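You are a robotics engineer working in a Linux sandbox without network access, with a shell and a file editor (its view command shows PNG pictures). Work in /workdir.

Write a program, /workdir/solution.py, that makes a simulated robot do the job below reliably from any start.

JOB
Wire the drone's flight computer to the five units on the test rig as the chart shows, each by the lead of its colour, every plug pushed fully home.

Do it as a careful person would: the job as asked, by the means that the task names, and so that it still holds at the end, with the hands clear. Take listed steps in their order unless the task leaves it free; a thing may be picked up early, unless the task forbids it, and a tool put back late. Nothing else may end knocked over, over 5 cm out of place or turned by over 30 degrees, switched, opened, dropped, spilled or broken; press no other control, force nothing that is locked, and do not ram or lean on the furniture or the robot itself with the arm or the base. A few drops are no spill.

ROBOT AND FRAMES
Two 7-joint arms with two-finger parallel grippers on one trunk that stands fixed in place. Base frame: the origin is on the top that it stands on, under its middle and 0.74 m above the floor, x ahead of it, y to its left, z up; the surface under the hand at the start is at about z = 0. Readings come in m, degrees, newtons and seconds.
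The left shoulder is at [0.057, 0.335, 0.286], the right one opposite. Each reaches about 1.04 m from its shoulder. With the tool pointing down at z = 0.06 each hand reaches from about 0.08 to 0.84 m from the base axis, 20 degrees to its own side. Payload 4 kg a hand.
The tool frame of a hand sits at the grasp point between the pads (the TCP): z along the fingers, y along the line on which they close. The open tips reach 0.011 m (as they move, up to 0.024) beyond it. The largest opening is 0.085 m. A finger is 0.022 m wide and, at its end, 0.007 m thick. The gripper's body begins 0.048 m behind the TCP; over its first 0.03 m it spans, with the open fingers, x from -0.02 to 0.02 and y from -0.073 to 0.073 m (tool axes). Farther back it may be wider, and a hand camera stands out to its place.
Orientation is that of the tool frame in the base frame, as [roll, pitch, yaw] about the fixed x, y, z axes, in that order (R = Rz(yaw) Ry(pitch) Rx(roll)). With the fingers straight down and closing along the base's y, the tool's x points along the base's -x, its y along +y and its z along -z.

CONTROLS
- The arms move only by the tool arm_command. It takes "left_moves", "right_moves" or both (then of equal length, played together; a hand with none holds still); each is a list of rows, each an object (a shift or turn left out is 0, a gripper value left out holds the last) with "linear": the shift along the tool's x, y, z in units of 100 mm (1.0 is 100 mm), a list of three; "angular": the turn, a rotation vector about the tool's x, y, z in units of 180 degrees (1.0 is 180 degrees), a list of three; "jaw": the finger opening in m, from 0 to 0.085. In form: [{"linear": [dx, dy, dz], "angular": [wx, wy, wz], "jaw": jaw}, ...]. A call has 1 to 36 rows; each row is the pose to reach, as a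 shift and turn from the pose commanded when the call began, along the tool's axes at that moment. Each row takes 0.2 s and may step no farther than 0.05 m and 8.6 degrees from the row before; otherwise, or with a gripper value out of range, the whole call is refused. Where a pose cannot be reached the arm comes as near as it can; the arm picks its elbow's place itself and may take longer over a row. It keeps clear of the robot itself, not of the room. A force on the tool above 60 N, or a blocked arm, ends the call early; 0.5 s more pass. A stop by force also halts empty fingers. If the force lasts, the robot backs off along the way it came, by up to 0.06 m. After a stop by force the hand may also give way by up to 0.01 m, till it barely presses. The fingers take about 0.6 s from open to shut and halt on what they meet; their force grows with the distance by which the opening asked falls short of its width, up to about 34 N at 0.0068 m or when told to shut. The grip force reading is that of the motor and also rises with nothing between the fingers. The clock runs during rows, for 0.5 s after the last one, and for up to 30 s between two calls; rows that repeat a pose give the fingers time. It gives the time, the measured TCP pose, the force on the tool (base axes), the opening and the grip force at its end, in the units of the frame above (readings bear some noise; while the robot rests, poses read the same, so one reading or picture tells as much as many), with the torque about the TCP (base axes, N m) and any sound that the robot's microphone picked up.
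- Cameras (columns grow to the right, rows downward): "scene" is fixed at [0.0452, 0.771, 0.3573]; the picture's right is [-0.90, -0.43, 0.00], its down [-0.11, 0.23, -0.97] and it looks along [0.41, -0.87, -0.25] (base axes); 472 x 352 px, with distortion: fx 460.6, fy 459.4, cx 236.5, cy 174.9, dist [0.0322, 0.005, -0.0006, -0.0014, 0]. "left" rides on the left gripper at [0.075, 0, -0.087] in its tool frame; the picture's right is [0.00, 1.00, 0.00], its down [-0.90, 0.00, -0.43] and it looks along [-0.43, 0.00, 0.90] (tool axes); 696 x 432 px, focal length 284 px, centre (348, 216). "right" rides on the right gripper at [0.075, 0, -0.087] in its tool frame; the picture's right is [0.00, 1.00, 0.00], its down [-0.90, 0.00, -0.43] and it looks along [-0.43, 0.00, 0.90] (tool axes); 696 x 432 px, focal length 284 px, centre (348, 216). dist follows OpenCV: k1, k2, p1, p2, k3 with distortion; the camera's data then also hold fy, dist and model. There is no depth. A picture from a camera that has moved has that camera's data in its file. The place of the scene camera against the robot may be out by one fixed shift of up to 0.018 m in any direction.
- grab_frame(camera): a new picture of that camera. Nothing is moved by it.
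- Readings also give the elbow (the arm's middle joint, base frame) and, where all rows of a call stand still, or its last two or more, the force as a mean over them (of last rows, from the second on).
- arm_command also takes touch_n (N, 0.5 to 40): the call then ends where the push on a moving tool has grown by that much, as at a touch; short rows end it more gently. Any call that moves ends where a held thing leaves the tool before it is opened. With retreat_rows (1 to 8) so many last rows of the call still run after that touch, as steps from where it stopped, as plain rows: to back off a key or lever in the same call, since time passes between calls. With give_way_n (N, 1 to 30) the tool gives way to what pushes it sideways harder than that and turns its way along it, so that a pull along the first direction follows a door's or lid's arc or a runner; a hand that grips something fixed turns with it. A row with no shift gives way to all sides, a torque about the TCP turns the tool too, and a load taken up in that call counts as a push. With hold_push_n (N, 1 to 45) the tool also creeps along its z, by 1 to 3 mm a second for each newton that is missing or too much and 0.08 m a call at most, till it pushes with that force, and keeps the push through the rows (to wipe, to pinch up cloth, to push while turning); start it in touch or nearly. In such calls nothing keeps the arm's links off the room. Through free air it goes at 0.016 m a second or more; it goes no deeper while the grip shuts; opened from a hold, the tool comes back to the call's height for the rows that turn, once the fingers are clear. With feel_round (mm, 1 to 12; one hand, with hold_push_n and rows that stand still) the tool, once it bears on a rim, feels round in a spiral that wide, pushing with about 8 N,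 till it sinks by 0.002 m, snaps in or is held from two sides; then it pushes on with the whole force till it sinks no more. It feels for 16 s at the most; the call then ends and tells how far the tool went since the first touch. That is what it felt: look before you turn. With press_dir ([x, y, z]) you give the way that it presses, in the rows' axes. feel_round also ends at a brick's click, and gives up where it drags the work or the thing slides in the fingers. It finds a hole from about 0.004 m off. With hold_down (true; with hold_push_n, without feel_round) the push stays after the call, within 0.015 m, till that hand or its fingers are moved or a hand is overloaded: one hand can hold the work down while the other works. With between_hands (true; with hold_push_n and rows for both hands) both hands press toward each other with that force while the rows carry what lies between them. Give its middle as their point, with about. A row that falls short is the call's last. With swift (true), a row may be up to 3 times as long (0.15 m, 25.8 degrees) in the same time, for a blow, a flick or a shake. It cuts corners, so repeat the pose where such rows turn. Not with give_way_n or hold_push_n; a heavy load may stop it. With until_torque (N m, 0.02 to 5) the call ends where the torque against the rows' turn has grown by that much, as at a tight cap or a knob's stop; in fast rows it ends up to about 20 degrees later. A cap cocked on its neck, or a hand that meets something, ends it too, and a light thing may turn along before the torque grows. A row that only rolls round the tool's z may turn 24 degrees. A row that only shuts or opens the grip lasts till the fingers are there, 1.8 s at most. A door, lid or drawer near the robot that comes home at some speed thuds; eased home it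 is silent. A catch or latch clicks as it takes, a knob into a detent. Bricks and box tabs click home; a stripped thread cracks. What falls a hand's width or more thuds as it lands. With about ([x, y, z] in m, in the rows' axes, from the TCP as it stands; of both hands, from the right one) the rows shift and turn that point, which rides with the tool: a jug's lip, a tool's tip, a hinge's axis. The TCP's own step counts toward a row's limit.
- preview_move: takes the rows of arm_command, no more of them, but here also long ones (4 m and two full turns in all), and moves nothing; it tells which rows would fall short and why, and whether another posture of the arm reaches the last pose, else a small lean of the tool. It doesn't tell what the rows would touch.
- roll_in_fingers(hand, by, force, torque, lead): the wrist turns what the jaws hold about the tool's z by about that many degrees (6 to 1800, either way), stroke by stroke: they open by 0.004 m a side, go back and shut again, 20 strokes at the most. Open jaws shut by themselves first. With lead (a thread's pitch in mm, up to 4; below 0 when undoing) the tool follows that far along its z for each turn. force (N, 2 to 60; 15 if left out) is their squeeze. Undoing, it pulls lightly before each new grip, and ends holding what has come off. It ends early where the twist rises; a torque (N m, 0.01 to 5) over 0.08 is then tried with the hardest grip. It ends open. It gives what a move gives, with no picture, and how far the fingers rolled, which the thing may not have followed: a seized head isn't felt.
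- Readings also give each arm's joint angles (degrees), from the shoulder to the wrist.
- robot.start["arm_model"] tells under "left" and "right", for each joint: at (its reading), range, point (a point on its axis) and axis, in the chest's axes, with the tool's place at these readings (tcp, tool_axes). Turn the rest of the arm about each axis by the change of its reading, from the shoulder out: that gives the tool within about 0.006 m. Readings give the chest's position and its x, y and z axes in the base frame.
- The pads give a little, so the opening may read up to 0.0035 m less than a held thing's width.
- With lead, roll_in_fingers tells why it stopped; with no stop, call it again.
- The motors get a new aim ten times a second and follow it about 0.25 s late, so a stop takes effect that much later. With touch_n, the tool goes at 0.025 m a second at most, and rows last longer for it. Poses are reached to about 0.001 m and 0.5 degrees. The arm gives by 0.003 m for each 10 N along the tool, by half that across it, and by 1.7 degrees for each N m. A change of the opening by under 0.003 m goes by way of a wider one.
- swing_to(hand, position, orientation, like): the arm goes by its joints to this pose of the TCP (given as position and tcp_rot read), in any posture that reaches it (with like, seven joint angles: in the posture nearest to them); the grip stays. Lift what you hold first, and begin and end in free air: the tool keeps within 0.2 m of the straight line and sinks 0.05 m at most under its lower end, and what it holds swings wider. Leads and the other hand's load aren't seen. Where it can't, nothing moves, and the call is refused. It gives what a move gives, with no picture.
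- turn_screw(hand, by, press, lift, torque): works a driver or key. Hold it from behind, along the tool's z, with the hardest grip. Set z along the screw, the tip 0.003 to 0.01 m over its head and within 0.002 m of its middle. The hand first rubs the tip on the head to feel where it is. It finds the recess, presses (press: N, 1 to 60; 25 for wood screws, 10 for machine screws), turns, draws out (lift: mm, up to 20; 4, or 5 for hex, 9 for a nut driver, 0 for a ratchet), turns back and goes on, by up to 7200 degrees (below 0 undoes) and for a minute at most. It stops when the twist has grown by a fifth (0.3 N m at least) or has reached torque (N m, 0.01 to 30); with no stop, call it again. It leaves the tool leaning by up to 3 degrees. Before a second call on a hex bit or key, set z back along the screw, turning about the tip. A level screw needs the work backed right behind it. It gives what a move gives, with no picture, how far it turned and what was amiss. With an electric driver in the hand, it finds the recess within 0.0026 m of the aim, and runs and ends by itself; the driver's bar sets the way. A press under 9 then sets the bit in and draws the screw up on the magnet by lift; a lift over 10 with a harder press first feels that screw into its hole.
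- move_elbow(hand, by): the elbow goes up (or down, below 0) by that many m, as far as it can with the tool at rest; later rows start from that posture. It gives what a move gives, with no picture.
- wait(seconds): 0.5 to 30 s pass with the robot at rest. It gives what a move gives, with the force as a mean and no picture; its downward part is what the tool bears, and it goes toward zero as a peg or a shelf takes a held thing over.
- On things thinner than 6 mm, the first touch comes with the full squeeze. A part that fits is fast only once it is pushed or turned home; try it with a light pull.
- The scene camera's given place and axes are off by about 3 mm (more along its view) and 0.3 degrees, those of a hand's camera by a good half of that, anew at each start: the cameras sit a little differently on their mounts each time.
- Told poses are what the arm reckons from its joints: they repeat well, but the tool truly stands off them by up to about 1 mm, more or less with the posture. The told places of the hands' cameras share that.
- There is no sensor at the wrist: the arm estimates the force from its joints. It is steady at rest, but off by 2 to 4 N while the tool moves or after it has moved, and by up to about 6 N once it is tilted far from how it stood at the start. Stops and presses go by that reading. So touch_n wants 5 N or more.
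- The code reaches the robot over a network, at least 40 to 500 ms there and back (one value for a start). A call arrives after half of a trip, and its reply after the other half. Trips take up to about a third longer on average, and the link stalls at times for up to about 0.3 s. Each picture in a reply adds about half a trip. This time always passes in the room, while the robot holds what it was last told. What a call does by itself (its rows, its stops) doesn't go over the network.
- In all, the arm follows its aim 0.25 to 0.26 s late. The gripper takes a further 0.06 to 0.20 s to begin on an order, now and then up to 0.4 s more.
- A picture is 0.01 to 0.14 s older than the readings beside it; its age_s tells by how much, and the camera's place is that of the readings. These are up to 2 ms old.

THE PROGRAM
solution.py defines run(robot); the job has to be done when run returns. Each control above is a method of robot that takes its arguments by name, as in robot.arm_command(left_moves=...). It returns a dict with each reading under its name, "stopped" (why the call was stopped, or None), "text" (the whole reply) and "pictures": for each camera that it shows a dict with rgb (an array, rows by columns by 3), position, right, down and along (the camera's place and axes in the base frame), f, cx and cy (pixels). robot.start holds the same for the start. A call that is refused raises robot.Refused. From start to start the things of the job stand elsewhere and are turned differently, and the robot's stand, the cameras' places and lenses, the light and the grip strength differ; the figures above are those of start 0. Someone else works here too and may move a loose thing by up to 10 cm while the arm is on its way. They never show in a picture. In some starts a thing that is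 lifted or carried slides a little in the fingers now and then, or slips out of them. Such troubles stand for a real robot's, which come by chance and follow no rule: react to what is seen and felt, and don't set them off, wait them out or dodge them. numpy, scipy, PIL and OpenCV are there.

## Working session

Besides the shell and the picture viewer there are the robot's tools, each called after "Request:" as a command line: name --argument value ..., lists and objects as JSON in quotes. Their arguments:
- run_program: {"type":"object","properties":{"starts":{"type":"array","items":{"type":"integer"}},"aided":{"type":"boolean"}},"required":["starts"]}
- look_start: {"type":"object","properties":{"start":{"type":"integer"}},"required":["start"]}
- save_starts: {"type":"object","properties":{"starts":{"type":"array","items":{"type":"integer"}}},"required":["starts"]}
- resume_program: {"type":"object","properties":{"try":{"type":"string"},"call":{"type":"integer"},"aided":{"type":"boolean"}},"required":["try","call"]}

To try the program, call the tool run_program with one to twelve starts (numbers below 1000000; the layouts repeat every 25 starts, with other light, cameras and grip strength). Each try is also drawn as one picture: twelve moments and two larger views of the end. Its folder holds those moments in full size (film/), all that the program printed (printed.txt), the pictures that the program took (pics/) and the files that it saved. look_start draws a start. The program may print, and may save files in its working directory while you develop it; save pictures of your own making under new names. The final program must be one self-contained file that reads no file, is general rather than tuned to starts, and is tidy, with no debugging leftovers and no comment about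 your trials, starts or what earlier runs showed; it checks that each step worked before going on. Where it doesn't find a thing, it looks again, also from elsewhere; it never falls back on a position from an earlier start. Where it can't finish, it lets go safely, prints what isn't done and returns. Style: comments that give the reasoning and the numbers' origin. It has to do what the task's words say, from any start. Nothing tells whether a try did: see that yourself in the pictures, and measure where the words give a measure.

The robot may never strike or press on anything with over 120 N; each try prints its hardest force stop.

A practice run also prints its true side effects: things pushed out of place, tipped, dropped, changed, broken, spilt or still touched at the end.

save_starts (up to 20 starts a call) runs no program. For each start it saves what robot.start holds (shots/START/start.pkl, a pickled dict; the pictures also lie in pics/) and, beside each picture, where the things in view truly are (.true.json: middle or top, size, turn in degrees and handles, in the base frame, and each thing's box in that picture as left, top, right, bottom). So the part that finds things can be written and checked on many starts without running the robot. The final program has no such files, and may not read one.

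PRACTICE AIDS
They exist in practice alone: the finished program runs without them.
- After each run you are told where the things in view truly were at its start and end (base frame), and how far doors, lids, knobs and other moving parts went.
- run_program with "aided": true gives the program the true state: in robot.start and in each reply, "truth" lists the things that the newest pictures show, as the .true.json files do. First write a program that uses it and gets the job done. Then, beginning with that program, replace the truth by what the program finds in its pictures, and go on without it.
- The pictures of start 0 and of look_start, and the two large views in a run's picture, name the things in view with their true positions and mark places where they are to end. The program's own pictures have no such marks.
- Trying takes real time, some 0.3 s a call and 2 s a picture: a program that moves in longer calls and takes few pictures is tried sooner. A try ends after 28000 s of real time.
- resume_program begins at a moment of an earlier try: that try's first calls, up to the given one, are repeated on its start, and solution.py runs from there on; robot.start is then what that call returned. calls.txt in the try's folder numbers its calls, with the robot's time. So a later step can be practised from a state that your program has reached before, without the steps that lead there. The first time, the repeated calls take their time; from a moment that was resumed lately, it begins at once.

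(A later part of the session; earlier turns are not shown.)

```bash
cd /workdir; cat build.sh; wc -l src/*.py; cat src/a_head.py src/b_see.py
```

```text
#!/bin/bash
cd /workdir/src; cat a_head.py b_see.py c_rig.py d_arm.py e_plan.py f_job.py z_dev.py > ../solution.py; python3 -c "import sys; sys.path.insert(0,'..'); import solution"
   91 src/a_head.py
  205 src/b_see.py
   70 src/c_rig.py
  175 src/d_arm.py
  288 src/e_plan.py
  396 src/f_job.py
   58 src/z_dev.py
 1283 total
"""Wire the flight computer to the five units on the test rig.

The hand cameras survey the table before every move. One plug at a time is picked from above,
lined up with its socket by eye and pushed in until it snaps home. The order keeps finished
cables from falling across plugs that are still loose; a plug that is in the way is laid aside.

Lengths are in m, angles in degrees. Unless said otherwise, places are in the rig's frame: the
origin lies on the table under the middle of the computer's front, x points into the rig, y runs
along it to the left and z is up. Loose things therefore have x < 0.
"""
import re
from collections import namedtuple

import cv2
import numpy as np
from scipy.spatial.transform import Rotation

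# The chart's five rows, as (computer's port, unit), in the order of work: the short hauls first,
# and on the computer from the outer ports inward, so that no cable crosses in front of an empty port.
CHART = {
    'red': ('DC IN', 'POWER'),
    'yellow': ('LAN', 'LIDAR'),
    'blue': ('USB 1', 'CAMERA'),
    'white': ('USB 2', 'RADIO'),
    'green': ('USB-C', 'PILOT'),
}

# The rig is one rigid piece. Its sockets' places and the sizes below were measured in close
# pictures; where the rig stands is found anew each time.
SOCKET_Y = {'CAMERA': 0.29, 'RADIO': 0.16, 'USB 1': 0.068, 'USB 2': 0.034, 'USB-C': 0.0,
            'LAN': -0.034, 'DC IN': -0.068, 'PILOT': -0.165, 'LIDAR': -0.26, 'POWER': -0.355}
SOCKET_Z = 0.036
RIG_Y = (-0.425, 0.36)      # the ends of the mounting plate, whose front edge is flush with the units
PLATE_TOP = 0.011
PILOT_BOX = (0.067, 0.06)   # depth and height of the orange unit

# width and height of the coloured body; tip: from its middle to the end of the metal nose;
# depth: how far the nose goes in; mouth: width and height of the socket's dark opening
Shape = namedtuple('Shape', 'width height tip depth mouth')
SHAPE = {
    'blue': Shape(0.017, 0.010, 0.025, 0.009, (0.013, 0.0055)),
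    'white': Shape(0.017, 0.010, 0.025, 0.009, (0.013, 0.0055)),
    'green': Shape(0.014, 0.009, 0.021, 0.007, (0.0095, 0.0035)),
    'yellow': Shape(0.015, 0.013, 0.027, 0.0125, (0.013, 0.010)),
    'red': Shape(0.012, 0.012, 0.025, 0.009, (0.006, 0.006)),
}
BODY = 0.028                # length of every plug's body
CABLE = 0.004               # a cable's thickness

# xy: middle of the body; yaw: where the nose points; on_edge: it lies on a narrow side
Plug = namedtuple('Plug', 'colour xy yaw score on_edge', defaults=(1.0, False))


def ramp(value, low, high):
    """0 at low, 1 at high, linear in between."""
    return np.clip((value - low) / (high - low), 0, 1)


def wrap(angle):
    return (angle + 180) % 360 - 180


def heading(yaw):
    return np.array([np.cos(np.radians(yaw)), np.sin(np.radians(yaw))])


def grid(*axes):
    """Every combination of the values on the axes, along the last dimension."""
    return np.stack(np.meshgrid(*axes, indexing='ij'), -1)


def footprint(xy, yaw, along, across):
    """A patch of places about each pose on the table, as an array (poses, places, 2)."""
    patch = grid(along, across).reshape(-1, 2)
    ahead = heading(np.atleast_1d(yaw)).T[:, None]
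    return np.atleast_2d(xy)[:, None] + patch[:, :1] * ahead + patch[:, 1:] * ahead[..., ::-1] * [-1, 1]


class Frame:
    """A frame on the table, given by its origin and yaw in the base frame."""

    def __init__(self, x=0.0, y=0.0, yaw=0.0):
        self.origin = np.array([x, y, 0.0])
        self.axes = Rotation.from_euler('z', yaw, degrees=True).as_matrix()

    def from_base(self, point):
        return (np.asarray(point) - self.origin) @ self.axes

    def to_base(self, point):
        return self.origin + np.asarray(point) @ self.axes.T


# ---------------------------------------------------------------------------------- seeing

class Picture:
    """A hand camera's picture, with the camera's place in the given frame."""

    def __init__(self, data, frame):
        self.rgb = data['rgb']
        self.place = frame.from_base(data['position'])
        self.axes = np.array([data['right'], data['down'], data['along']]) @ frame.axes
        self.focal = data['f']
        self.centre = np.array([data['cx'], data['cy']]) - 0.5      # pixel indices count from 0.5

    def pixel(self, points):
        seen = (points - self.place) @ self.axes.T
        return self.centre + self.focal * seen[..., :2] / np.maximum(seen[..., 2:], 1e-3)

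    def on_level(self, pixels, z):
        rays = (pixels - self.centre) / self.focal @ self.axes[:2] + self.axes[2]
        return self.place + rays * (z - self.place[2]) / rays[..., 2:]

    def log_colour(self, points):
        """Log RGB at a 2-D array of points. Differences of logs don't depend on light or colour cast."""
        uv = self.pixel(points).astype(np.float32)
        rgb = cv2.remap(self.rgb.astype(np.float32), uv[..., 0], uv[..., 1], cv2.INTER_LINEAR)
        return np.log(rgb + 4)

    def shows(self, points):
        """Whether points lie in the part of the picture that the hand's own fingers leave free."""
        uv = self.pixel(points)
        return (uv >= 0).all(-1) & (uv[..., 0] < self.rgb.shape[1] - 1) & (uv[..., 1] < 234)


class TableMap:
    """The table in front of the rig seen from above, as one layer of 0..1 for each lead's colour."""

    CELL = 0.001
    LEVEL = 0.005       # half a plug's height

    def __init__(self, picture, low, high, seated=()):
        self.picture, self.low = picture, np.array(low)
        points = grid(np.arange(low[0], high[0], self.CELL), np.arange(low[1], high[1], self.CELL),
                      [self.LEVEL])[:, :, 0]
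        on_rig = (points[..., 0] > -0.002) & (points[..., 1] > RIG_Y[0]) & (points[..., 1] < RIG_Y[1])
        self.seen = picture.shows(points) & ~on_rig
        colour = picture.log_colour(points)
        self.layers = self._classify(colour - self._bare_table(colour))
        self.loose = np.ones(self.seen.shape, np.float32)       # 0 where a seated plug hides the table
        for socket in seated:
            corners = self._on_map(grid([0.0, -0.034], SOCKET_Y[socket] + np.array([-0.01, 0.01]), [0.03, 0.043]))
            self._blank(self.loose, corners.reshape(-1, 2))

    def _on_map(self, points):
        """Where raised points appear on the map."""
        return self.picture.on_level(self.picture.pixel(points), self.LEVEL)[..., :2]

    def _bare_table(self, colour):
        """The table's own colour at each cell: a median over 60 mm, which follows glare and shadows."""
        usual = np.median(colour[self.seen], 0) if self.seen.any() else colour[0, 0]
        tint = colour - usual
        plain = self.seen & (np.ptp(tint, axis=-1) < 0.3)
        coarse = np.where(plain[..., None], colour, usual)[::4, ::4]
        coarse = cv2.medianBlur((coarse * 45).astype(np.uint8), 15)     # 45: log 259 fits a byte
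        return cv2.resize((coarse.astype(np.float32) + 0.5) / 45, colour.shape[1::-1])

    def _classify(self, against_table):
        # Log ratios (R/G, B/G) of the leads against the table: red (0.9, 0.1), yellow (0.07, -1.0),
        # green (-0.8, -0.3), blue (-0.45, 0.7), white (-0.07, 0.16) and lighter. The ramps sit at
        # about a third of those, where a blurred edge or a sheen still passes.
        red, green, blue = np.moveaxis(against_table, -1, 0)
        a, b = red - green, blue - green
        layers = {
            'red': ramp(a, 0.15, 0.45) * ramp(b, -0.4, -0.25),
            'yellow': ramp(-b, 0.15, 0.5) * ramp(np.abs(a - 0.07), 0.35, 0.25),
            'green': ramp(-a, 0.15, 0.45) * ramp(b, 0.1, -0.05),
            'blue': ramp(b, 0.25, 0.5),
            'white': ramp(b - a, 0.06, 0.15) * ramp(b - a, 0.5, 0.35) * ramp(b, 0.0, 0.05) * ramp(green, -0.08, 0.08),
        }
        return {name: (layer * self.seen).astype(np.float32) for name, layer in layers.items()}

    def others(self, colour):
        """One layer of all leads but this colour's."""
        return np.max([layer for name, layer in self.layers.items() if name != colour], 0)

    def clutter(self, plug, cells):
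        """One layer of all that stays behind when the plug is lifted, widened by so many cells."""
        own = self.layers[plug.colour].copy()
        corners = footprint(plug.xy, plug.yaw, [-0.2, 0.035], [-0.018, 0.018])[0]
        self._blank(own, corners)
        return cv2.dilate(np.maximum(own, self.others(plug.colour)), np.ones((cells, cells)))

    def _blank(self, layer, corners):
        cells = ((corners - self.low) / self.CELL).astype(np.int32)
        cv2.fillConvexPoly(layer, cv2.convexHull(cells[:, ::-1].copy()), 0)

    def at(self, layer, xy):
        """A layer's values at a 2-D array of places; 0 off the map."""
        cell = ((xy - self.low) / self.CELL).astype(np.float32)
        return cv2.remap(layer, cell[..., 1], cell[..., 0], cv2.INTER_LINEAR)

    def plugs(self, colour):
        """All plugs of a colour, the best first. A body is three cables thick, so it survives a blur."""
        layer = self.layers[colour] * self.loose
        thick = cv2.blur(layer, (9, 9))
        found = []
        for _ in range(12):
            _, most, _, (j, i) = cv2.minMaxLoc(thick)
            if most < 0.7:
                break
            near = self.low + np.array([i, j]) * self.CELL
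            plug = self._fit(layer, colour, near, False)
            if plug.score < 0.85 and SHAPE[colour].width - SHAPE[colour].height > 0.003:
                plug = max(plug, self._fit(layer, colour, near, True), key=lambda p: p.score)
            cv2.circle(thick, (j, i), 8, 0, -1)
            if plug.score > 0.3:
                found.append(plug)
                for along in (-0.008, 0, 0.008):
                    i, j = ((plug.xy + along * heading(plug.yaw) - self.low) / self.CELL).astype(int)
                    cv2.circle(thick, (int(j), int(i)), 8, 0, -1)
        return distinct(found)

    def _fit(self, layer, colour, near, on_edge):
        """The pose of the plug's outline that matches the layer best, searched from coarse to fine."""
        shape = SHAPE[colour]
        if on_edge:
            shape = shape._replace(width=shape.height, height=shape.width)
        best = np.array([*near, 0.0])
        for steps in ((np.arange(-12, 13, 3), np.arange(-180, 180, 15)),
                      (np.arange(-3, 4, 1), np.arange(-12, 13, 4)),
                      (np.arange(-1, 1.1, 0.5), np.arange(-4, 5, 1))):
            poses = best + grid(steps[0] / 1000, steps[0] / 1000, steps[1]).reshape(-1, 3)
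            scores = self._match(layer, shape, poses)
            best = poses[np.argmax(scores)]
        return Plug(colour, best[:2], wrap(best[2]), float(scores.max()) - 0.08 * on_edge, on_edge)

    def _match(self, layer, shape, poses):
        """1 where the colour fills the body and the boot and ends at the outline, about 0 for no match."""
        half, end = shape.width / 2, BODY / 2
        # Each row: place along and across the plug, the outline's outward normal there, weight.
        rows = []
        for side in (-1, 1):
            for gap in (0.0015, 0.003):
                for inside in (-1, 1):
                    out = -inside * gap
                    rows += [(x, side * (half + out), 0, side, inside) for x in np.linspace(-0.011, 0.011, 5)]
                    rows += [(end + out, side * y, 1, 0, inside) for y in (0.3 * half, 0.75 * half)]
                    rows += [(-end - out, side * max(0.8 * half, 0.0055), -1, 0, 2 * inside)]
            rows += [(-end - x, side * 0.007, 0, 0, -1) for x in (0.006, 0.010, 0.014)]     # beside the boot
            rows += [(shape.tip + 0.004, side * 0.001, 0, 0, -2)]                           # beyond the nose
        rows += [(-end - x, 0, 0, 0, 2) for x in (0.003, 0.006, 0.009, 0.012, 0.016)]       # boot and cable
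        rows = np.array(rows)

        ahead = heading(poses[:, 2]).T[:, None]
        across = ahead[..., ::-1] * [-1, 1]
        places = poses[:, None, :2] + rows[:, :1] * ahead + rows[:, 1:2] * across
        normals = rows[:, 2:3] * ahead + rows[:, 3:4] * across
        # Seen aslant, the outline is the body's top edge on the far side and its foot on the near side.
        eye = self.picture.place
        slant = (poses[0, :2] - eye[:2]) / (eye[2] - self.LEVEL)
        level = shape.height * (0.5 + 0.4 * np.sign(normals @ slant))
        places += (level - self.LEVEL)[..., None] * slant
        weights = rows[:, 4]
        return self.at(layer, places) @ weights / weights[weights > 0].sum()

    def covers(self, plug):
        """How many square mm of the plug's body and boot another lead lies on."""
        half = SHAPE[plug.colour].width / 2
        body = footprint(plug.xy, plug.yaw, np.arange(-0.014, 0.012, self.CELL), np.arange(-half, half, self.CELL))
        boot = footprint(plug.xy, plug.yaw, np.arange(-0.036, -0.014, self.CELL), np.arange(-0.002, 0.0021, self.CELL))
        return int((self.at(self.others(plug.colour), np.hstack([body, boot])) > 0.5).sum())

    def stretches(self, colour):
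        """Where a lead's cable runs straight with room for a finger on either side, as rows of x, y, yaw."""
        own, others = self.layers[colour], self.others(colour)
        cells = np.argwhere(own[::2, ::2] > 0.6)[:1500] * 2
        if not len(cells):
            return np.zeros((0, 3))
        xy = np.repeat(self.low + cells * self.CELL, 18, 0)
        yaw = np.tile(np.arange(-90, 90, 10), len(cells))
        along, across = np.arange(-0.013, 0.0131, 0.002), np.arange(0.006, 0.0171, 0.002)
        line = self.at(own, footprint(xy, yaw, along, [0])).min(1)
        beside = self.at(np.maximum(own, others), footprint(xy, yaw, along, np.r_[-across, across])).max(1)
        over = self.at(others, footprint(xy, yaw, along, [-0.003, 0, 0.003])).max(1)
        return np.c_[xy, yaw][(line > 0.4) & (beside < 0.45) & (over < 0.45)]

    def holds(self, socket, colour):
        """Whether a plug of the colour sits in the socket; None if the map doesn't cover the place."""
        top = SOCKET_Z + SHAPE[colour].height / 2
        places = self._on_map(grid(np.linspace(-0.026, -0.016, 6), SOCKET_Y[socket] + np.linspace(-0.003, 0.003, 3), [top]))
        if self.at(self.seen.astype(np.float32), places[:, :, 0]).min() < 0.5:
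            return None
        return bool(self.at(self.layers[colour], places[:, :, 0]).mean() > 0.4)


def distinct(plugs):
    """Of sightings that overlap keep the best; two real plugs are at least a body's width apart."""
    kept = []
    for plug in sorted(plugs, key=lambda p: -p.score):
        def overlaps(other):
            offset = plug.xy - other.xy
            return abs(offset @ heading(other.yaw)) < 0.02 and abs(offset @ heading(other.yaw + 90)) < 0.008
        if not any(other.colour == plug.colour and overlaps(other) for other in kept):
            kept.append(plug)
    return kept
```

```bash
cd /workdir; cat src/c_rig.py
```

```text
def spot_rig(data):
    """The rig's rough frame from its one orange unit, or None if that isn't in full view."""
    picture = Picture(data, Frame())
    hsv = cv2.cvtColor(picture.rgb, cv2.COLOR_RGB2HSV)
    orange = cv2.morphologyEx(cv2.inRange(hsv, (6, 151, 91), (15, 255, 255)), cv2.MORPH_OPEN, np.ones((5, 5)))
    count, labels, stats, _ = cv2.connectedComponentsWithStats(orange)
    if count < 2:
        return None
    pixels = np.argwhere(labels == 1 + np.argmax(stats[1:, cv2.CC_STAT_AREA]))[:, ::-1]
    top = picture.on_level(pixels, PILOT_BOX[1])
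    (front, right), (back, left) = np.percentile(top[:, :2], [1, 99], axis=0)
    if not (0.055 < back - front < 0.12 and 0.042 < left - right < 0.10):
        return None
    return Frame(back - PILOT_BOX[0], (left + right) / 2 - SOCKET_Y['PILOT'])


def square_up(rough, data):
    """Fit the frame to the plate's long front edge, where the table's beige turns to grey metal."""
    picture = Picture(data, rough)
    pivot = SOCKET_Y['PILOT']
    xs, ys = np.arange(-0.02, 0.02, 0.0005), np.arange(RIG_Y[0] + 0.02, 0.2, 0.004)
    yaws = np.arange(-10, 10.01, 0.1)
    table = np.median(picture.log_colour(grid(xs - 0.05, ys, [0.0])[:, :, 0]), (0, 1))
    edge = []
    for yaw in yaws:
        points = grid(xs, ys, [PLATE_TOP])[:, :, 0]
        points[..., 0] -= np.tan(np.radians(yaw)) * (points[..., 1] - pivot)
        colour = picture.log_colour(points)
        tint = np.ptp(colour - table, axis=-1)
        edge.append(np.gradient(ramp(tint, 0.05, 0.2), axis=0).sum(1))
    edge = cv2.GaussianBlur(np.array(edge), (0, 0), 2)
    k, i = np.unravel_index(np.argmax(edge), edge.shape)
    origin = rough.to_base([xs[i], pivot, 0])[:2] - pivot * heading(yaws[k] + 90)
    return Frame(*origin, yaws[k])


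def socket_offset(picture, colour, grip):
    """How far the socket lies to the left of the plug held before it, or None if it doesn't show.

    Both are read from one picture, so the camera's mounting error cancels.
    """
    step = 0.0002
    # The pads and the plug between them are mirror images about the plug's axis.
    ys = np.arange(-0.02, 0.02, step)
    points = grid(np.arange(-0.016, 0.004, 0.0005), ys, [SHAPE[colour].height / 2])[:, :, 0] + grip
    edges = np.abs(np.gradient(cv2.GaussianBlur(picture.log_colour(points), (0, 0), 2), axis=1)).sum(-1)
    edges = np.sqrt(edges) - np.sqrt(edges).mean()
    shifts = np.arange(-20, 21)
    mirror = [(edges[:, 20 + s:len(ys) - 20 + s] * edges[:, 20 + s:len(ys) - 20 + s][:, ::-1]).sum() for s in shifts]
    plug_y = grip[1] + ys.mean() + step * shifts[np.argmax(mirror)]

    # The socket's mouth mirrors the black gripper: look for a dark patch in a lighter frame.
    ys, zs = plug_y + np.arange(-0.016, 0.016, step), SOCKET_Z + np.arange(-0.012, 0.012, step)
    light = picture.log_colour(grid([0.0], ys, zs)[0]).max(-1)
    w, h = np.round(np.array(SHAPE[colour].mouth) / step / 2).astype(int)
    rim = 8

    def patch(wide, high, dy=0, dz=0):
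        return np.roll(cv2.blur(light, (high, wide)), (-dy, -dz), (0, 1))
    inside = patch(2 * w - 1, 2 * h - 1)
    sides = [patch(rim - 1, 2 * h - 1, s * (w + rim // 2), 0) for s in (-1, 1)]
    sides += [patch(2 * w - 1, rim - 1, 0, s * (h + rim // 2)) for s in (-1, 1)]
    contrast = 0.5 * np.mean(sides, 0) + 0.5 * np.min(sides, 0) - inside
    contrast[np.abs(ys - plug_y) > 0.007] = 0
    contrast[:, np.abs(zs - SOCKET_Z) > 0.0065] = 0
    j, k = np.unravel_index(np.argmax(contrast), contrast.shape)
    note('socket', *(1000 * np.array([ys[j] - plug_y, zs[k] - SOCKET_Z, plug_y - grip[1]])).round(1), round(float(contrast[j, k]), 2))
    return ys[j] - plug_y if contrast[j, k] > 0.3 else None
```

```bash
cd /workdir; cat src/d_arm.py
```

```text
# ---------------------------------------------------------------------------------- moving

FINGERS_DOWN = np.diag([-1.0, 1.0, -1.0])
WRIST = 0.31                # from the TCP to the wrist's middle, by the arm's model
REACH = (0.262, 0.715)      # shoulder to wrist: the elbow's range gives 0.243 to 0.735
CAMERA = (0.075, 0, -0.087)  # the hand's camera, in the tool's axes
TIP = 0.024                 # the shut fingertips lie this far beyond the TCP


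class Blocked(Exception):
    """An arm was stopped where it should have moved freely."""


def pose_of(x=0.0, y=0.0, z=0.0, yaw=0.0, lean=0.0, roll=0.0):
    """A pose of the TCP, or a change of one.

    At yaw 0 the fingers close along y and the camera rides behind them. With a lean above 0 they
    point ahead as well as down, and with a roll above 0 to the left.
    """
    return np.array([x, y, z, yaw, lean, roll], float)


def tool_axes(pose):
    yaw, lean, roll = pose[3:]
    return Rotation.from_euler('yxz', [-lean, roll, yaw], degrees=True).as_matrix() @ FINGERS_DOWN


class Arm:
    def __init__(self, body, side):
        self.body, self.side = body, side
        self.sign = 1 if side == 'left' else -1
        self.shoulder = np.array([0.057, 0.335 * self.sign, 0.286])
        self.read(body.robot.start)
        self.aim = self.measured    # commanded position and axes in the base frame; rows count from it
        self.shut = False

    def read(self, reply):
        self.measured = (np.array(reply[self.side + '_position']),
                         Rotation.from_euler('xyz', reply[self.side + '_tcp_rot'], degrees=True).as_matrix())
        self.opening = reply[self.side + '_gripper_width']
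        self.joints = reply[self.side + '_joint angles']
        self.force = np.array(reply[self.side + '_contact_force'])

    def _as_pose(self, position, axes):
        frame = self.body.frame
        lean, roll, yaw = Rotation.from_matrix(frame.axes.T @ axes @ FINGERS_DOWN).as_euler('yxz', degrees=True)
        return pose_of(*frame.from_base(position), yaw, -lean, roll)

    @property
    def pose(self):
        return self._as_pose(*self.measured)

    @property
    def aimed(self):
        return self._as_pose(*self.aim)

    def in_base(self, pose):
        frame = self.body.frame
        return frame.to_base(pose[:3]), frame.axes @ tool_axes(pose)

    def reaches(self, pose, spare=0.0):
        position, axes = self.in_base(pose)
        wrist = position - WRIST * axes[:, 2] - self.shoulder
        # With the elbow out, the last joint meets its stop once the hand is turned inward by about
        # 30 degrees from the arm's own direction. Outward there is plenty of room.
        inward = self.sign * (np.degrees(np.arctan2(wrist[1], wrist[0])) - pose[3])
        # The robot keeps the TCP 0.13 and the hand's camera 0.09 from the columns that carry the shoulders.
        columns = np.array([arm.shoulder[:2] for arm in self.body.arms])
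        room = min(np.linalg.norm(columns - position[:2], axis=1).min() - 0.14,
                   np.linalg.norm(columns - (position + axes @ CAMERA)[:2], axis=1).min() - 0.10)
        return (REACH[0] + spare / 2 < np.linalg.norm(wrist) < REACH[1] - spare and room > spare / 2
                and inward < 27 and abs(pose[3]) < 172)

    def row(self, pose, jaw):
        position, axes = self.in_base(pose)
        row = {'linear': (10 * (position - self.aim[0]) @ self.aim[1]).tolist(),
               'angular': (Rotation.from_matrix(self.aim[1].T @ axes).as_rotvec() / np.pi).tolist()}
        return row if jaw is None else {**row, 'jaw': float(jaw)}

    def move(self, *poses, jaw=None, **options):
        return self.body.move({self: poses}, None if jaw is None else {self: jaw}, **options)

    def corrected(self, pose):
        """The aim that should bring the hand to a pose nearby, given what it now misses its aim by."""
        return self.aimed + pose - self.pose

    def grip(self, jaw):
        self.move(self.aimed, jaw=jaw)

    @property
    def loaded(self):
        """Whether the fingers are shut on anything, be it only a cable."""
        return self.shut and self.opening > CABLE / 2

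    def snapshot(self):
        return self.body.robot.grab_frame(camera=self.side)['pictures'][self.side]

    def picture(self):
        return Picture(self.snapshot(), self.body.frame)


class Body:
    """Both arms, and what the robot has reported since the log was last cleared."""

    def __init__(self, robot):
        self.robot, self.frame, self.log = robot, Frame(), ''
        self.arms = self.left, self.right = Arm(self, 'left'), Arm(self, 'right')

    def other(self, arm):
        return self.right if arm is self.left else self.left

    def _take(self, reply):
        self.log += reply['text']
        for arm in self.arms:
            arm.read(reply)
            # After a stop, or a pose out of reach, the robot counts from where the hand really is.
            if f'{arm.side} hand' in (reply['stopped'] or '') or f'{arm.side} hand out of reach' in reply['text']:
                arm.aim = arm.measured

    def move(self, ways, jaws=None, step=0.045, **options):
        """Take the arms through their poses, leg by leg in step with each other.

        The options are those of arm_command that end a call at a touch. False if the way's end wasn't reached.
        """
        jaws = jaws or {}
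        for arm, jaw in jaws.items():
            arm.shut = jaw == 0
        legs = max(map(len, ways.values()))
        stations = np.array([[arm.aimed, *way] + [way[-1]] * (legs - len(way)) for arm, way in ways.items()])
        rows = []
        for leg in range(legs):
            change = stations[:, leg + 1] - stations[:, leg]
            # A row may go 0.05 m and 8.6 degrees at most.
            count = int(np.ceil(max(1, np.linalg.norm(change[:, :3], axis=1).max() / step,
                                    np.linalg.norm(change[:, 3:], axis=1).max() / 7)))
            rows += [stations[:, leg] + change * (k + 1) / count for k in range(count)]
        for first in range(0, len(rows), 36):
            moves = {}
            for arm, poses in zip(ways, np.swapaxes(rows[first:first + 36], 0, 1)):
                moves[arm.side + '_moves'] = [arm.row(pose, jaws.get(arm)) for pose in poses]
                arm.aim = arm.in_base(poses[-1])
            reply = self.robot.arm_command(**moves, **options)
            self._take(reply)
            # A call also ends at a row that is out of reach, and where a held thing slips out.
            ended = re.search(r'row (\d+).*(left the tool|short by)', reply['text'])
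            if not reply['stopped'] and not ended:
                continue
            for arm in ways:
                arm.aim = arm.measured
            if options:
                return False
            if not ended:
                raise Blocked(reply['stopped'])
            # The rest of the way is still gone, since the other hand may carry something.
            rest = rows[min(first + int(ended[1]), len(rows) - (ended[2] == 'left the tool')):]
            return bool(rest) and self.move(dict(zip(ways, np.swapaxes(rest, 0, 1))), jaws, step)
        return True

    def straighten(self, arm, pose):
        """Swing back to the usual elbow-out posture, which the reach rule assumes, if the arm has left it."""
        _, lift, roll, _, _, _, last = arm.joints
        if lift > 12 and -115 < roll < -30 and last > 0:
            return
        position, axes = arm.in_base(pose)
        try:
            reply = self.robot.swing_to(hand=arm.side, position=position.tolist(),
                                        orientation=Rotation.from_matrix(axes).as_euler('xyz', degrees=True).tolist(),
                                        like=[-40, 35, -65, 95, 30, 75, 140])
        except self.robot.Refused:
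            return
        self._take(reply)
        arm.aim = arm.measured
        note('swung', arm.side, arm.joints)
```

```bash
cd /workdir; cat src/e_plan.py
```

```text
# ---------------------------------------------------------------------------------- planning

LEG = 0.21          # from a plug's middle to the bend halfway along its cable
SLACK = 0.24        # a lead's plugs can lie this far apart before its springy cable drags them together
APART = 0.21        # between two hands that hold one lead: a gripper with its camera is 0.095 in radius
STAND_OFF = 0.010   # gap between nose and socket at the last look; the rig's place is known to 0.003
HOVER = 0.075       # the hand looks at a plug from this far up its axis, where the fingers don't hide it
BACK = 0.005        # pads 0.022 wide on a body 0.028 long: gripped this far back they stay clear of the rig

# turn: the tool's yaw against the plug's (the shutting pads square up to 20 degrees; 180 is from the
# front); back: how far behind the body's middle the pads' middle lies
Grasp = namedtuple('Grasp', 'arm turn lean back', defaults=(0, 0, BACK))
# A plug goes to a socket, or else to a spot (a Plug) on the table, and is carried at that height.
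Move = namedtuple('Move', 'plug grasp socket spot height cost', defaults=(0,))


def reverse(grasp):
    return 180 if abs(grasp.turn) > 90 else 0


def by_cable(grasp):
    return grasp.back > BODY


def thickness(plug, grasp):
    return CABLE if by_cable(grasp) else SHAPE[plug.colour].width


def opening(plug, grasp, play=0.005):
    """The jaw that clears what is to be gripped, lying askew as it may, with some play on either side."""
    skew = np.radians(abs(wrap(2 * grasp.turn)) / 2)
    return thickness(plug, grasp) + BODY * np.sin(skew) + 2 * play


def grasp_pose(plug, grasp, gap=0.0015):
    """The pose at which the pads flank the plug and their lowest corner is gap above the table."""
    yaw, lean = wrap(plug.yaw + grasp.turn), np.radians(grasp.lean)
    xy = plug.xy - grasp.back * heading(plug.yaw) - 0.021 * np.sin(lean) * heading(yaw)
    return pose_of(*xy, gap + TIP * np.cos(lean) + 0.011 * abs(np.sin(lean)), yaw, grasp.lean)


def hover_pose(pose):
    return pose - pose_of(*HOVER * tool_axes(pose)[:, 2])


def socket_pose(socket, ahead, below, lean=0):
    """The pose that holds the nose's tip, which lies ahead of the TCP and below it, just before the socket."""
    pose = pose_of(-STAND_OFF, SOCKET_Y[socket], SOCKET_Z, 0, lean)
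    return pose - pose_of(*tool_axes(pose) @ [-ahead, 0, below])


def socket_xy(socket):
    """Where the middle of a seated plug's body is."""
    return np.array([-0.016, SOCKET_Y[socket]])


def has_room(pose, jaw, seated):
    """Whether the gripper can come down to a pose without meeting the rig or a seated plug."""
    # The fingers' outline as (half width, outer half span, place along the tool): pad, linkage, knuckle.
    outline = np.array([(0.011, jaw / 2 + 0.007, TIP), (0.011, jaw / 2 + 0.013, -0.013), (0.0135, jaw / 2 + 0.032, -0.024),
                        (0.0135, jaw / 2 + 0.039, -0.041), (0.0135, 0.067, -0.068), (0.0195, jaw / 2 + 0.012, -0.018)])
    points = (outline[:, None] * grid([-1, 1], [-1, -0.6, 0.6, 1], [1]).reshape(-1, 3)).reshape(-1, 3)
    camera = grid([0.055, 0.095], [-0.025, 0.025], [-0.065]).reshape(-1, 3)
    x, y, z = (pose[:3] + np.vstack([points, camera]) @ tool_axes(pose).T).T
    # The boxes are up to 0.065 high; the dome, the camera bar and the aerial stand a little back on them.
    beside = (y > RIG_Y[0]) & (y < RIG_Y[1])
    hits = beside & (((x > -0.003) & (z < 0.069)) | ((x > 0.003) & (z < 0.097)) | ((x > 0.04) & (z < 0.14)))
    for socket in seated:
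        hits |= (x > -0.044) & (np.abs(y - SOCKET_Y[socket]) < 0.011) & (z < 0.046)
    return not hits.any()


def under_loop(colour, xy, margin):
    """Whether places lie where a lead's finished loop will come down, which is 0.18 deep at most."""
    low, high = sorted(SOCKET_Y[socket] for socket in CHART[colour])
    side = margin + 0.02 * (xy[..., 0] > -0.06)     # close to the rig the fingers need room beside a seated plug
    return (xy[..., 1] > low - side) & (xy[..., 1] < high + side) & (xy[..., 0] > -0.18 - margin)


def resting_yaw(xy, other):
    """The yaw at which the cable doesn't turn a plug: slack, it is a U 0.055 wide that opens into a V."""
    apart = xy[..., 1] - other[1]
    return np.sign(apart) * np.degrees(np.arcsin(np.clip((np.abs(apart) - 0.055) / (2 * LEG), 0, 1)))


class Planner:
    """Chooses what to do next from one survey."""

    def __init__(self, arms, maps, plugs, seated, one_handed):
        self.arms, self.maps, self.plugs, self.seated = arms, maps, plugs, seated
        self.one_handed = one_handed    # colours for which two hands at once didn't work

    def loose(self, colour):
        """A lead's loose plugs from left to right, as the arms and its empty sockets are listed too."""
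        return sorted((plug for plug in self.plugs if plug.colour == colour), key=lambda plug: -plug.xy[1])

    def empty(self, colour):
        return sorted((socket for socket in CHART[colour] if socket not in self.seated), key=lambda s: -SOCKET_Y[s])

    def partner(self, plug):
        """The lead's other plug if that is loose too."""
        return next((other for other in self.loose(plug.colour) if other is not plug), None)

    def replace(self, xy, plug):
        """Take note that the plug of this colour that was seen at xy is now the given one."""
        self.plugs = [other for other in self.plugs
                      if other.colour != plug.colour or np.linalg.norm(other.xy - xy) > 0.012] + [plug]

    def far_end(self, plug):
        """Where the lead's other end is, loose or seated."""
        ends = [socket_xy(socket) for socket in CHART[plug.colour] if socket in self.seated]
        return ends[0] if ends else (self.partner(plug) or plug).xy

    def in_the_way(self, plug, xy):
        """Other leads' loose plugs that the cable would sweep or come to lie on if the plug went to xy."""
        # A cable leaves its plug straight back and has turned away after 0.15 at most. Plugs between the
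        # path and the rig count too, since their cables cross it, and so do those right beside the goal.
        corners = np.float32([plug.xy, plug.xy - 0.15 * heading(plug.yaw), [0, plug.xy[1]],
                              xy - [0.12, 0], [0, xy[1] - 0.02], [0, xy[1] + 0.02]])
        hull = cv2.convexHull(corners)
        return [other for other in self.plugs if other.colour != plug.colour
                and cv2.pointPolygonTest(hull, tuple(map(float, other.xy)), True) > -0.028]

    def upsets_partner(self, plug, xy):
        """Passing over the loose other end twists the cable a full turn, which can roll that plug over."""
        partner = self.partner(plug)
        if partner is None:
            return False
        before, after = plug.xy[1] - partner.xy[1], xy[1] - partner.xy[1]
        return before * after < 0 or abs(after) < 0.03

    def is_safe(self, colour, xy, margin=0.03):
        """Whether places are clear of the loops that will be laid before this colour's turn."""
        safe = np.ones(np.shape(xy)[:-1], bool)
        for earlier in list(CHART)[:list(CHART).index(colour)]:
            if self.empty(earlier):
                safe &= ~under_loop(earlier, xy, margin)
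        return safe

    def grasps(self, plug, arms, plain=False, backs=(BACK, BACK + 0.004), spare=0.006):
        """The grasps within reach and clear of the rig, simplest first. A plain one can go on to a socket.

        The reach to spare covers the error of a survey; a close look needs none.
        """
        turns = (0, -10, 10, -20, 20) if plain else (0, -10, 10, -20, 20, 180, 160, -160)
        leans = (0,) if plain else (0, -12, 12, -24, 24)
        options = [Grasp(arm, turn, lean, back) for arm in arms for turn in turns for lean in leans for back in backs]
        options.sort(key=lambda g: abs(wrap(2 * g.turn)) / 2 + reverse(g) / 4 + abs(g.lean) + 1000 * g.back
                     + 10 * abs(g.arm.body.frame.from_base(g.arm.shoulder)[1] - plug.xy[1]))
        return [grasp for grasp in options if self.fits(plug, grasp, spare)]

    def fits(self, plug, grasp, spare=0.0):
        pose = grasp_pose(plug, grasp)
        return (grasp.arm.reaches(pose, spare) and grasp.arm.reaches(hover_pose(pose), spare)
                and has_room(pose, opening(plug, grasp), self.seated))

    def serving(self, socket):
        """The arms that reach a socket."""
        return [arm for arm in self.arms if arm.reaches(pose_of(-0.01, SOCKET_Y[socket], 0.07), 0.03)]

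    def height(self, plug, xy):
        """Carry low, unless the cable has to be lifted over loose plugs."""
        return 0.2 if self.in_the_way(plug, xy) else 0.095

    def to_socket(self, plug, socket):
        """One hand takes the plug to the socket, or first to a spot where it lies better."""
        xy = socket_xy(socket)
        grasps = self.grasps(plug, self.serving(socket), plain=True)
        if not grasps:
            return self.to_spot(plug, self.serving(socket))
        return [Move(plug, grasps[0], socket, None, self.height(plug, xy))]

    def with_both_hands(self, colour):
        """Each hand takes the plug on its side, and the whole lead travels through the air."""
        moves = []
        for arm, plug, socket in zip(self.arms, self.loose(colour), self.empty(colour)):
            grasps = self.grasps(plug, [arm], plain=True)
            if not grasps:
                return self.to_spot(plug, [arm])
            moves.append(Move(plug, grasps[0], socket, None, 0.2))

        # The first plug is held off to its hand's side while the second is picked: best toward free table.
        def cost(move):
            xy = np.array([move.plug.xy[0], self.far_end(move.plug)[1] + move.grasp.arm.sign * APART])
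            return len(self.in_the_way(move.plug, xy)) - abs(xy[1])
        return sorted(moves, key=cost)

    def to_spot(self, plug, takers, cost_of=None, grasps=None):
        """The cheapest move to a clear spot from which one of the takers can go on with a plain grasp."""
        poses = grid(np.arange(-0.23, -0.045, 0.015), np.arange(-0.54, 0.5, 0.007), np.arange(-40, 41, 20)).reshape(-1, 3)
        xy, other = poses[:, :2], self.far_end(plug)
        costs = cost_of(xy) if cost_of else 0.5 * np.linalg.norm(xy - plug.xy, axis=1) + 2 * ~self.is_safe(plug.colour, xy)
        costs += 0.002 * np.abs(poses[:, 2] - resting_yaw(xy, other))
        costs += 3 * np.maximum(np.linalg.norm(xy - other, axis=1) - SLACK, 0)
        poses, costs = poses[costs < 3], costs[costs < 3]
        if not len(poses):
            return None
        costs += self.untidiness(plug, poses)
        grasps = grasps or self.grasps(plug, self.arms)
        best, best_cost = None, 5.0
        for k in np.argsort(costs):
            if costs[k] >= best_cost or not grasps:
                break
            spot = Plug(plug.colour, poses[k, :2], poses[k, 2])
            # Let go, a plug may creep 0.02, and should still be within reach then.
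            if not any(self.fits(spot, Grasp(arm), 0.02) for arm in takers):
                continue
            cost = costs[k] + 0.15 * len(self.in_the_way(plug, spot.xy)) + 0.4 * self.upsets_partner(plug, spot.xy)
            for grasp in grasps if cost < best_cost else []:
                swing = wrap(spot.yaw + reverse(grasp)) - wrap(plug.yaw + grasp.turn)
                if abs(swing) < 180 and self.fits(spot, grasp._replace(turn=reverse(grasp))):
                    best, best_cost = Move(plug, grasp, None, spot, self.height(plug, spot.xy), cost), cost
                    break
        return best and [best]

    def untidiness(self, plug, poses):
        """What it costs that cables or plugs lie where the plug, the fingers or its tail would come down."""
        layers = [table.clutter(plug, 5) for table in self.maps]

        def covered(along, across):
            places = footprint(poses[:, :2], poses[:, 2], along, across)
            clutter = np.max([table.at(layer, places) for table, layer in zip(self.maps, layers)], 0)
            seen = np.max([table.at(table.seen.astype(np.float32), places) for table in self.maps], 0)
            return (clutter > 0.45).sum(1), seen.min(1) > 0.5

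        beside, seen = covered(np.arange(-0.036, 0.037, 0.004), np.arange(-0.028, 0.029, 0.004))
        # A cable under the first 0.08 of the tail props it up, and the plug then lies nose down.
        behind, _ = covered(np.arange(-0.09, -0.036, 0.004), np.arange(-0.012, 0.013, 0.004))
        cost = 0.4 * ramp(beside, 0, 8) + 0.005 * beside + 0.15 * ramp(behind, 0, 8) + ~seen
        for other in self.plugs:
            if other is not plug:
                cost += 2 * ramp(np.linalg.norm(poses[:, :2] - other.xy, axis=1), 0.048, 0.036)
        return cost

    def aside(self, colour):
        """A move that gets a lead out of the way of those before it. The lead keeps its U shape."""
        options = []
        for plug in self.loose(colour):
            partner = self.partner(plug)
            follows = partner is not None and not self.is_safe(colour, partner.xy)
            side = partner and np.sign(partner.xy[1] - plug.xy[1])
            # A plug that lies safely moves only to make room for the other one.
            if self.is_safe(colour, plug.xy) and (not follows or self.is_safe(colour, plug.xy + [0, 0.052 * side], 0.04)):
                continue

            def cost_of(xy):
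                allowed = self.is_safe(colour, xy, 0.04) & (xy[:, 0] > -0.15) & (np.abs(xy[:, 1] - plug.xy[1]) > 0.015)
                cost = np.abs(xy[:, 1] - plug.xy[1]) + np.abs(xy[:, 0] + 0.08)
                if partner is not None:
                    allowed &= side * (partner.xy[1] - xy[:, 1]) > 0.04
                    # Side by side: one plug pushed back takes the other along.
                    cost += 2 * np.maximum(np.abs(xy[:, 0] - partner.xy[0]) - 0.3 * np.abs(xy[:, 1] - partner.xy[1]), 0)
                    if follows:
                        allowed &= self.is_safe(colour, xy + [0, 0.062 * side], 0.04)
                return np.where(allowed, cost + 0.2 * follows, np.inf)
            options += self.to_spot(plug, self.arms, cost_of) or []
        return [min(options, key=lambda move: move.cost)] if options else None

    def pairs(self, colour):
        """(plug, socket) for a lead, the least disturbing first."""
        def cost(pair):
            plug, socket = pair
            xy = socket_xy(socket)
            crossed = self.loose(colour)[0] is not plug if socket == self.empty(colour)[0] else self.loose(colour)[-1] is not plug
            return (0.3 * len(self.blockers(plug, xy)) + self.upsets_partner(plug, xy) + 0.2 * crossed
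                    + 0.5 * abs(xy[1] - plug.xy[1]))
        return sorted(((plug, socket) for plug in self.loose(colour) for socket in self.empty(colour)), key=cost)

    def blockers(self, plug, xy):
        return [other for other in self.in_the_way(plug, xy) if not self.is_safe(other.colour, other.xy)]

    def clear_away(self, plugs):
        return next(filter(None, (self.aside(plug.colour) for plug in plugs)), None)

    def next_moves(self, colour):
        """What to do next for a lead: one move, two for both hands at once, or None."""
        pairs = self.pairs(colour)
        if not pairs:
            return None
        plug, socket = pairs[0]
        xy = socket_xy(socket)
        if self.partner(plug) is None or colour in self.one_handed or (
                abs(xy[1] - self.far_end(plug)[1]) < SLACK and not self.upsets_partner(plug, xy)):
            return self.clear_away(self.blockers(plug, xy)) or self.to_socket(plug, socket)
        covered = [other for other in self.plugs if other.colour != colour and under_loop(colour, other.xy, 0.03)]
        return self.clear_away(covered) or self.with_both_hands(colour)
```

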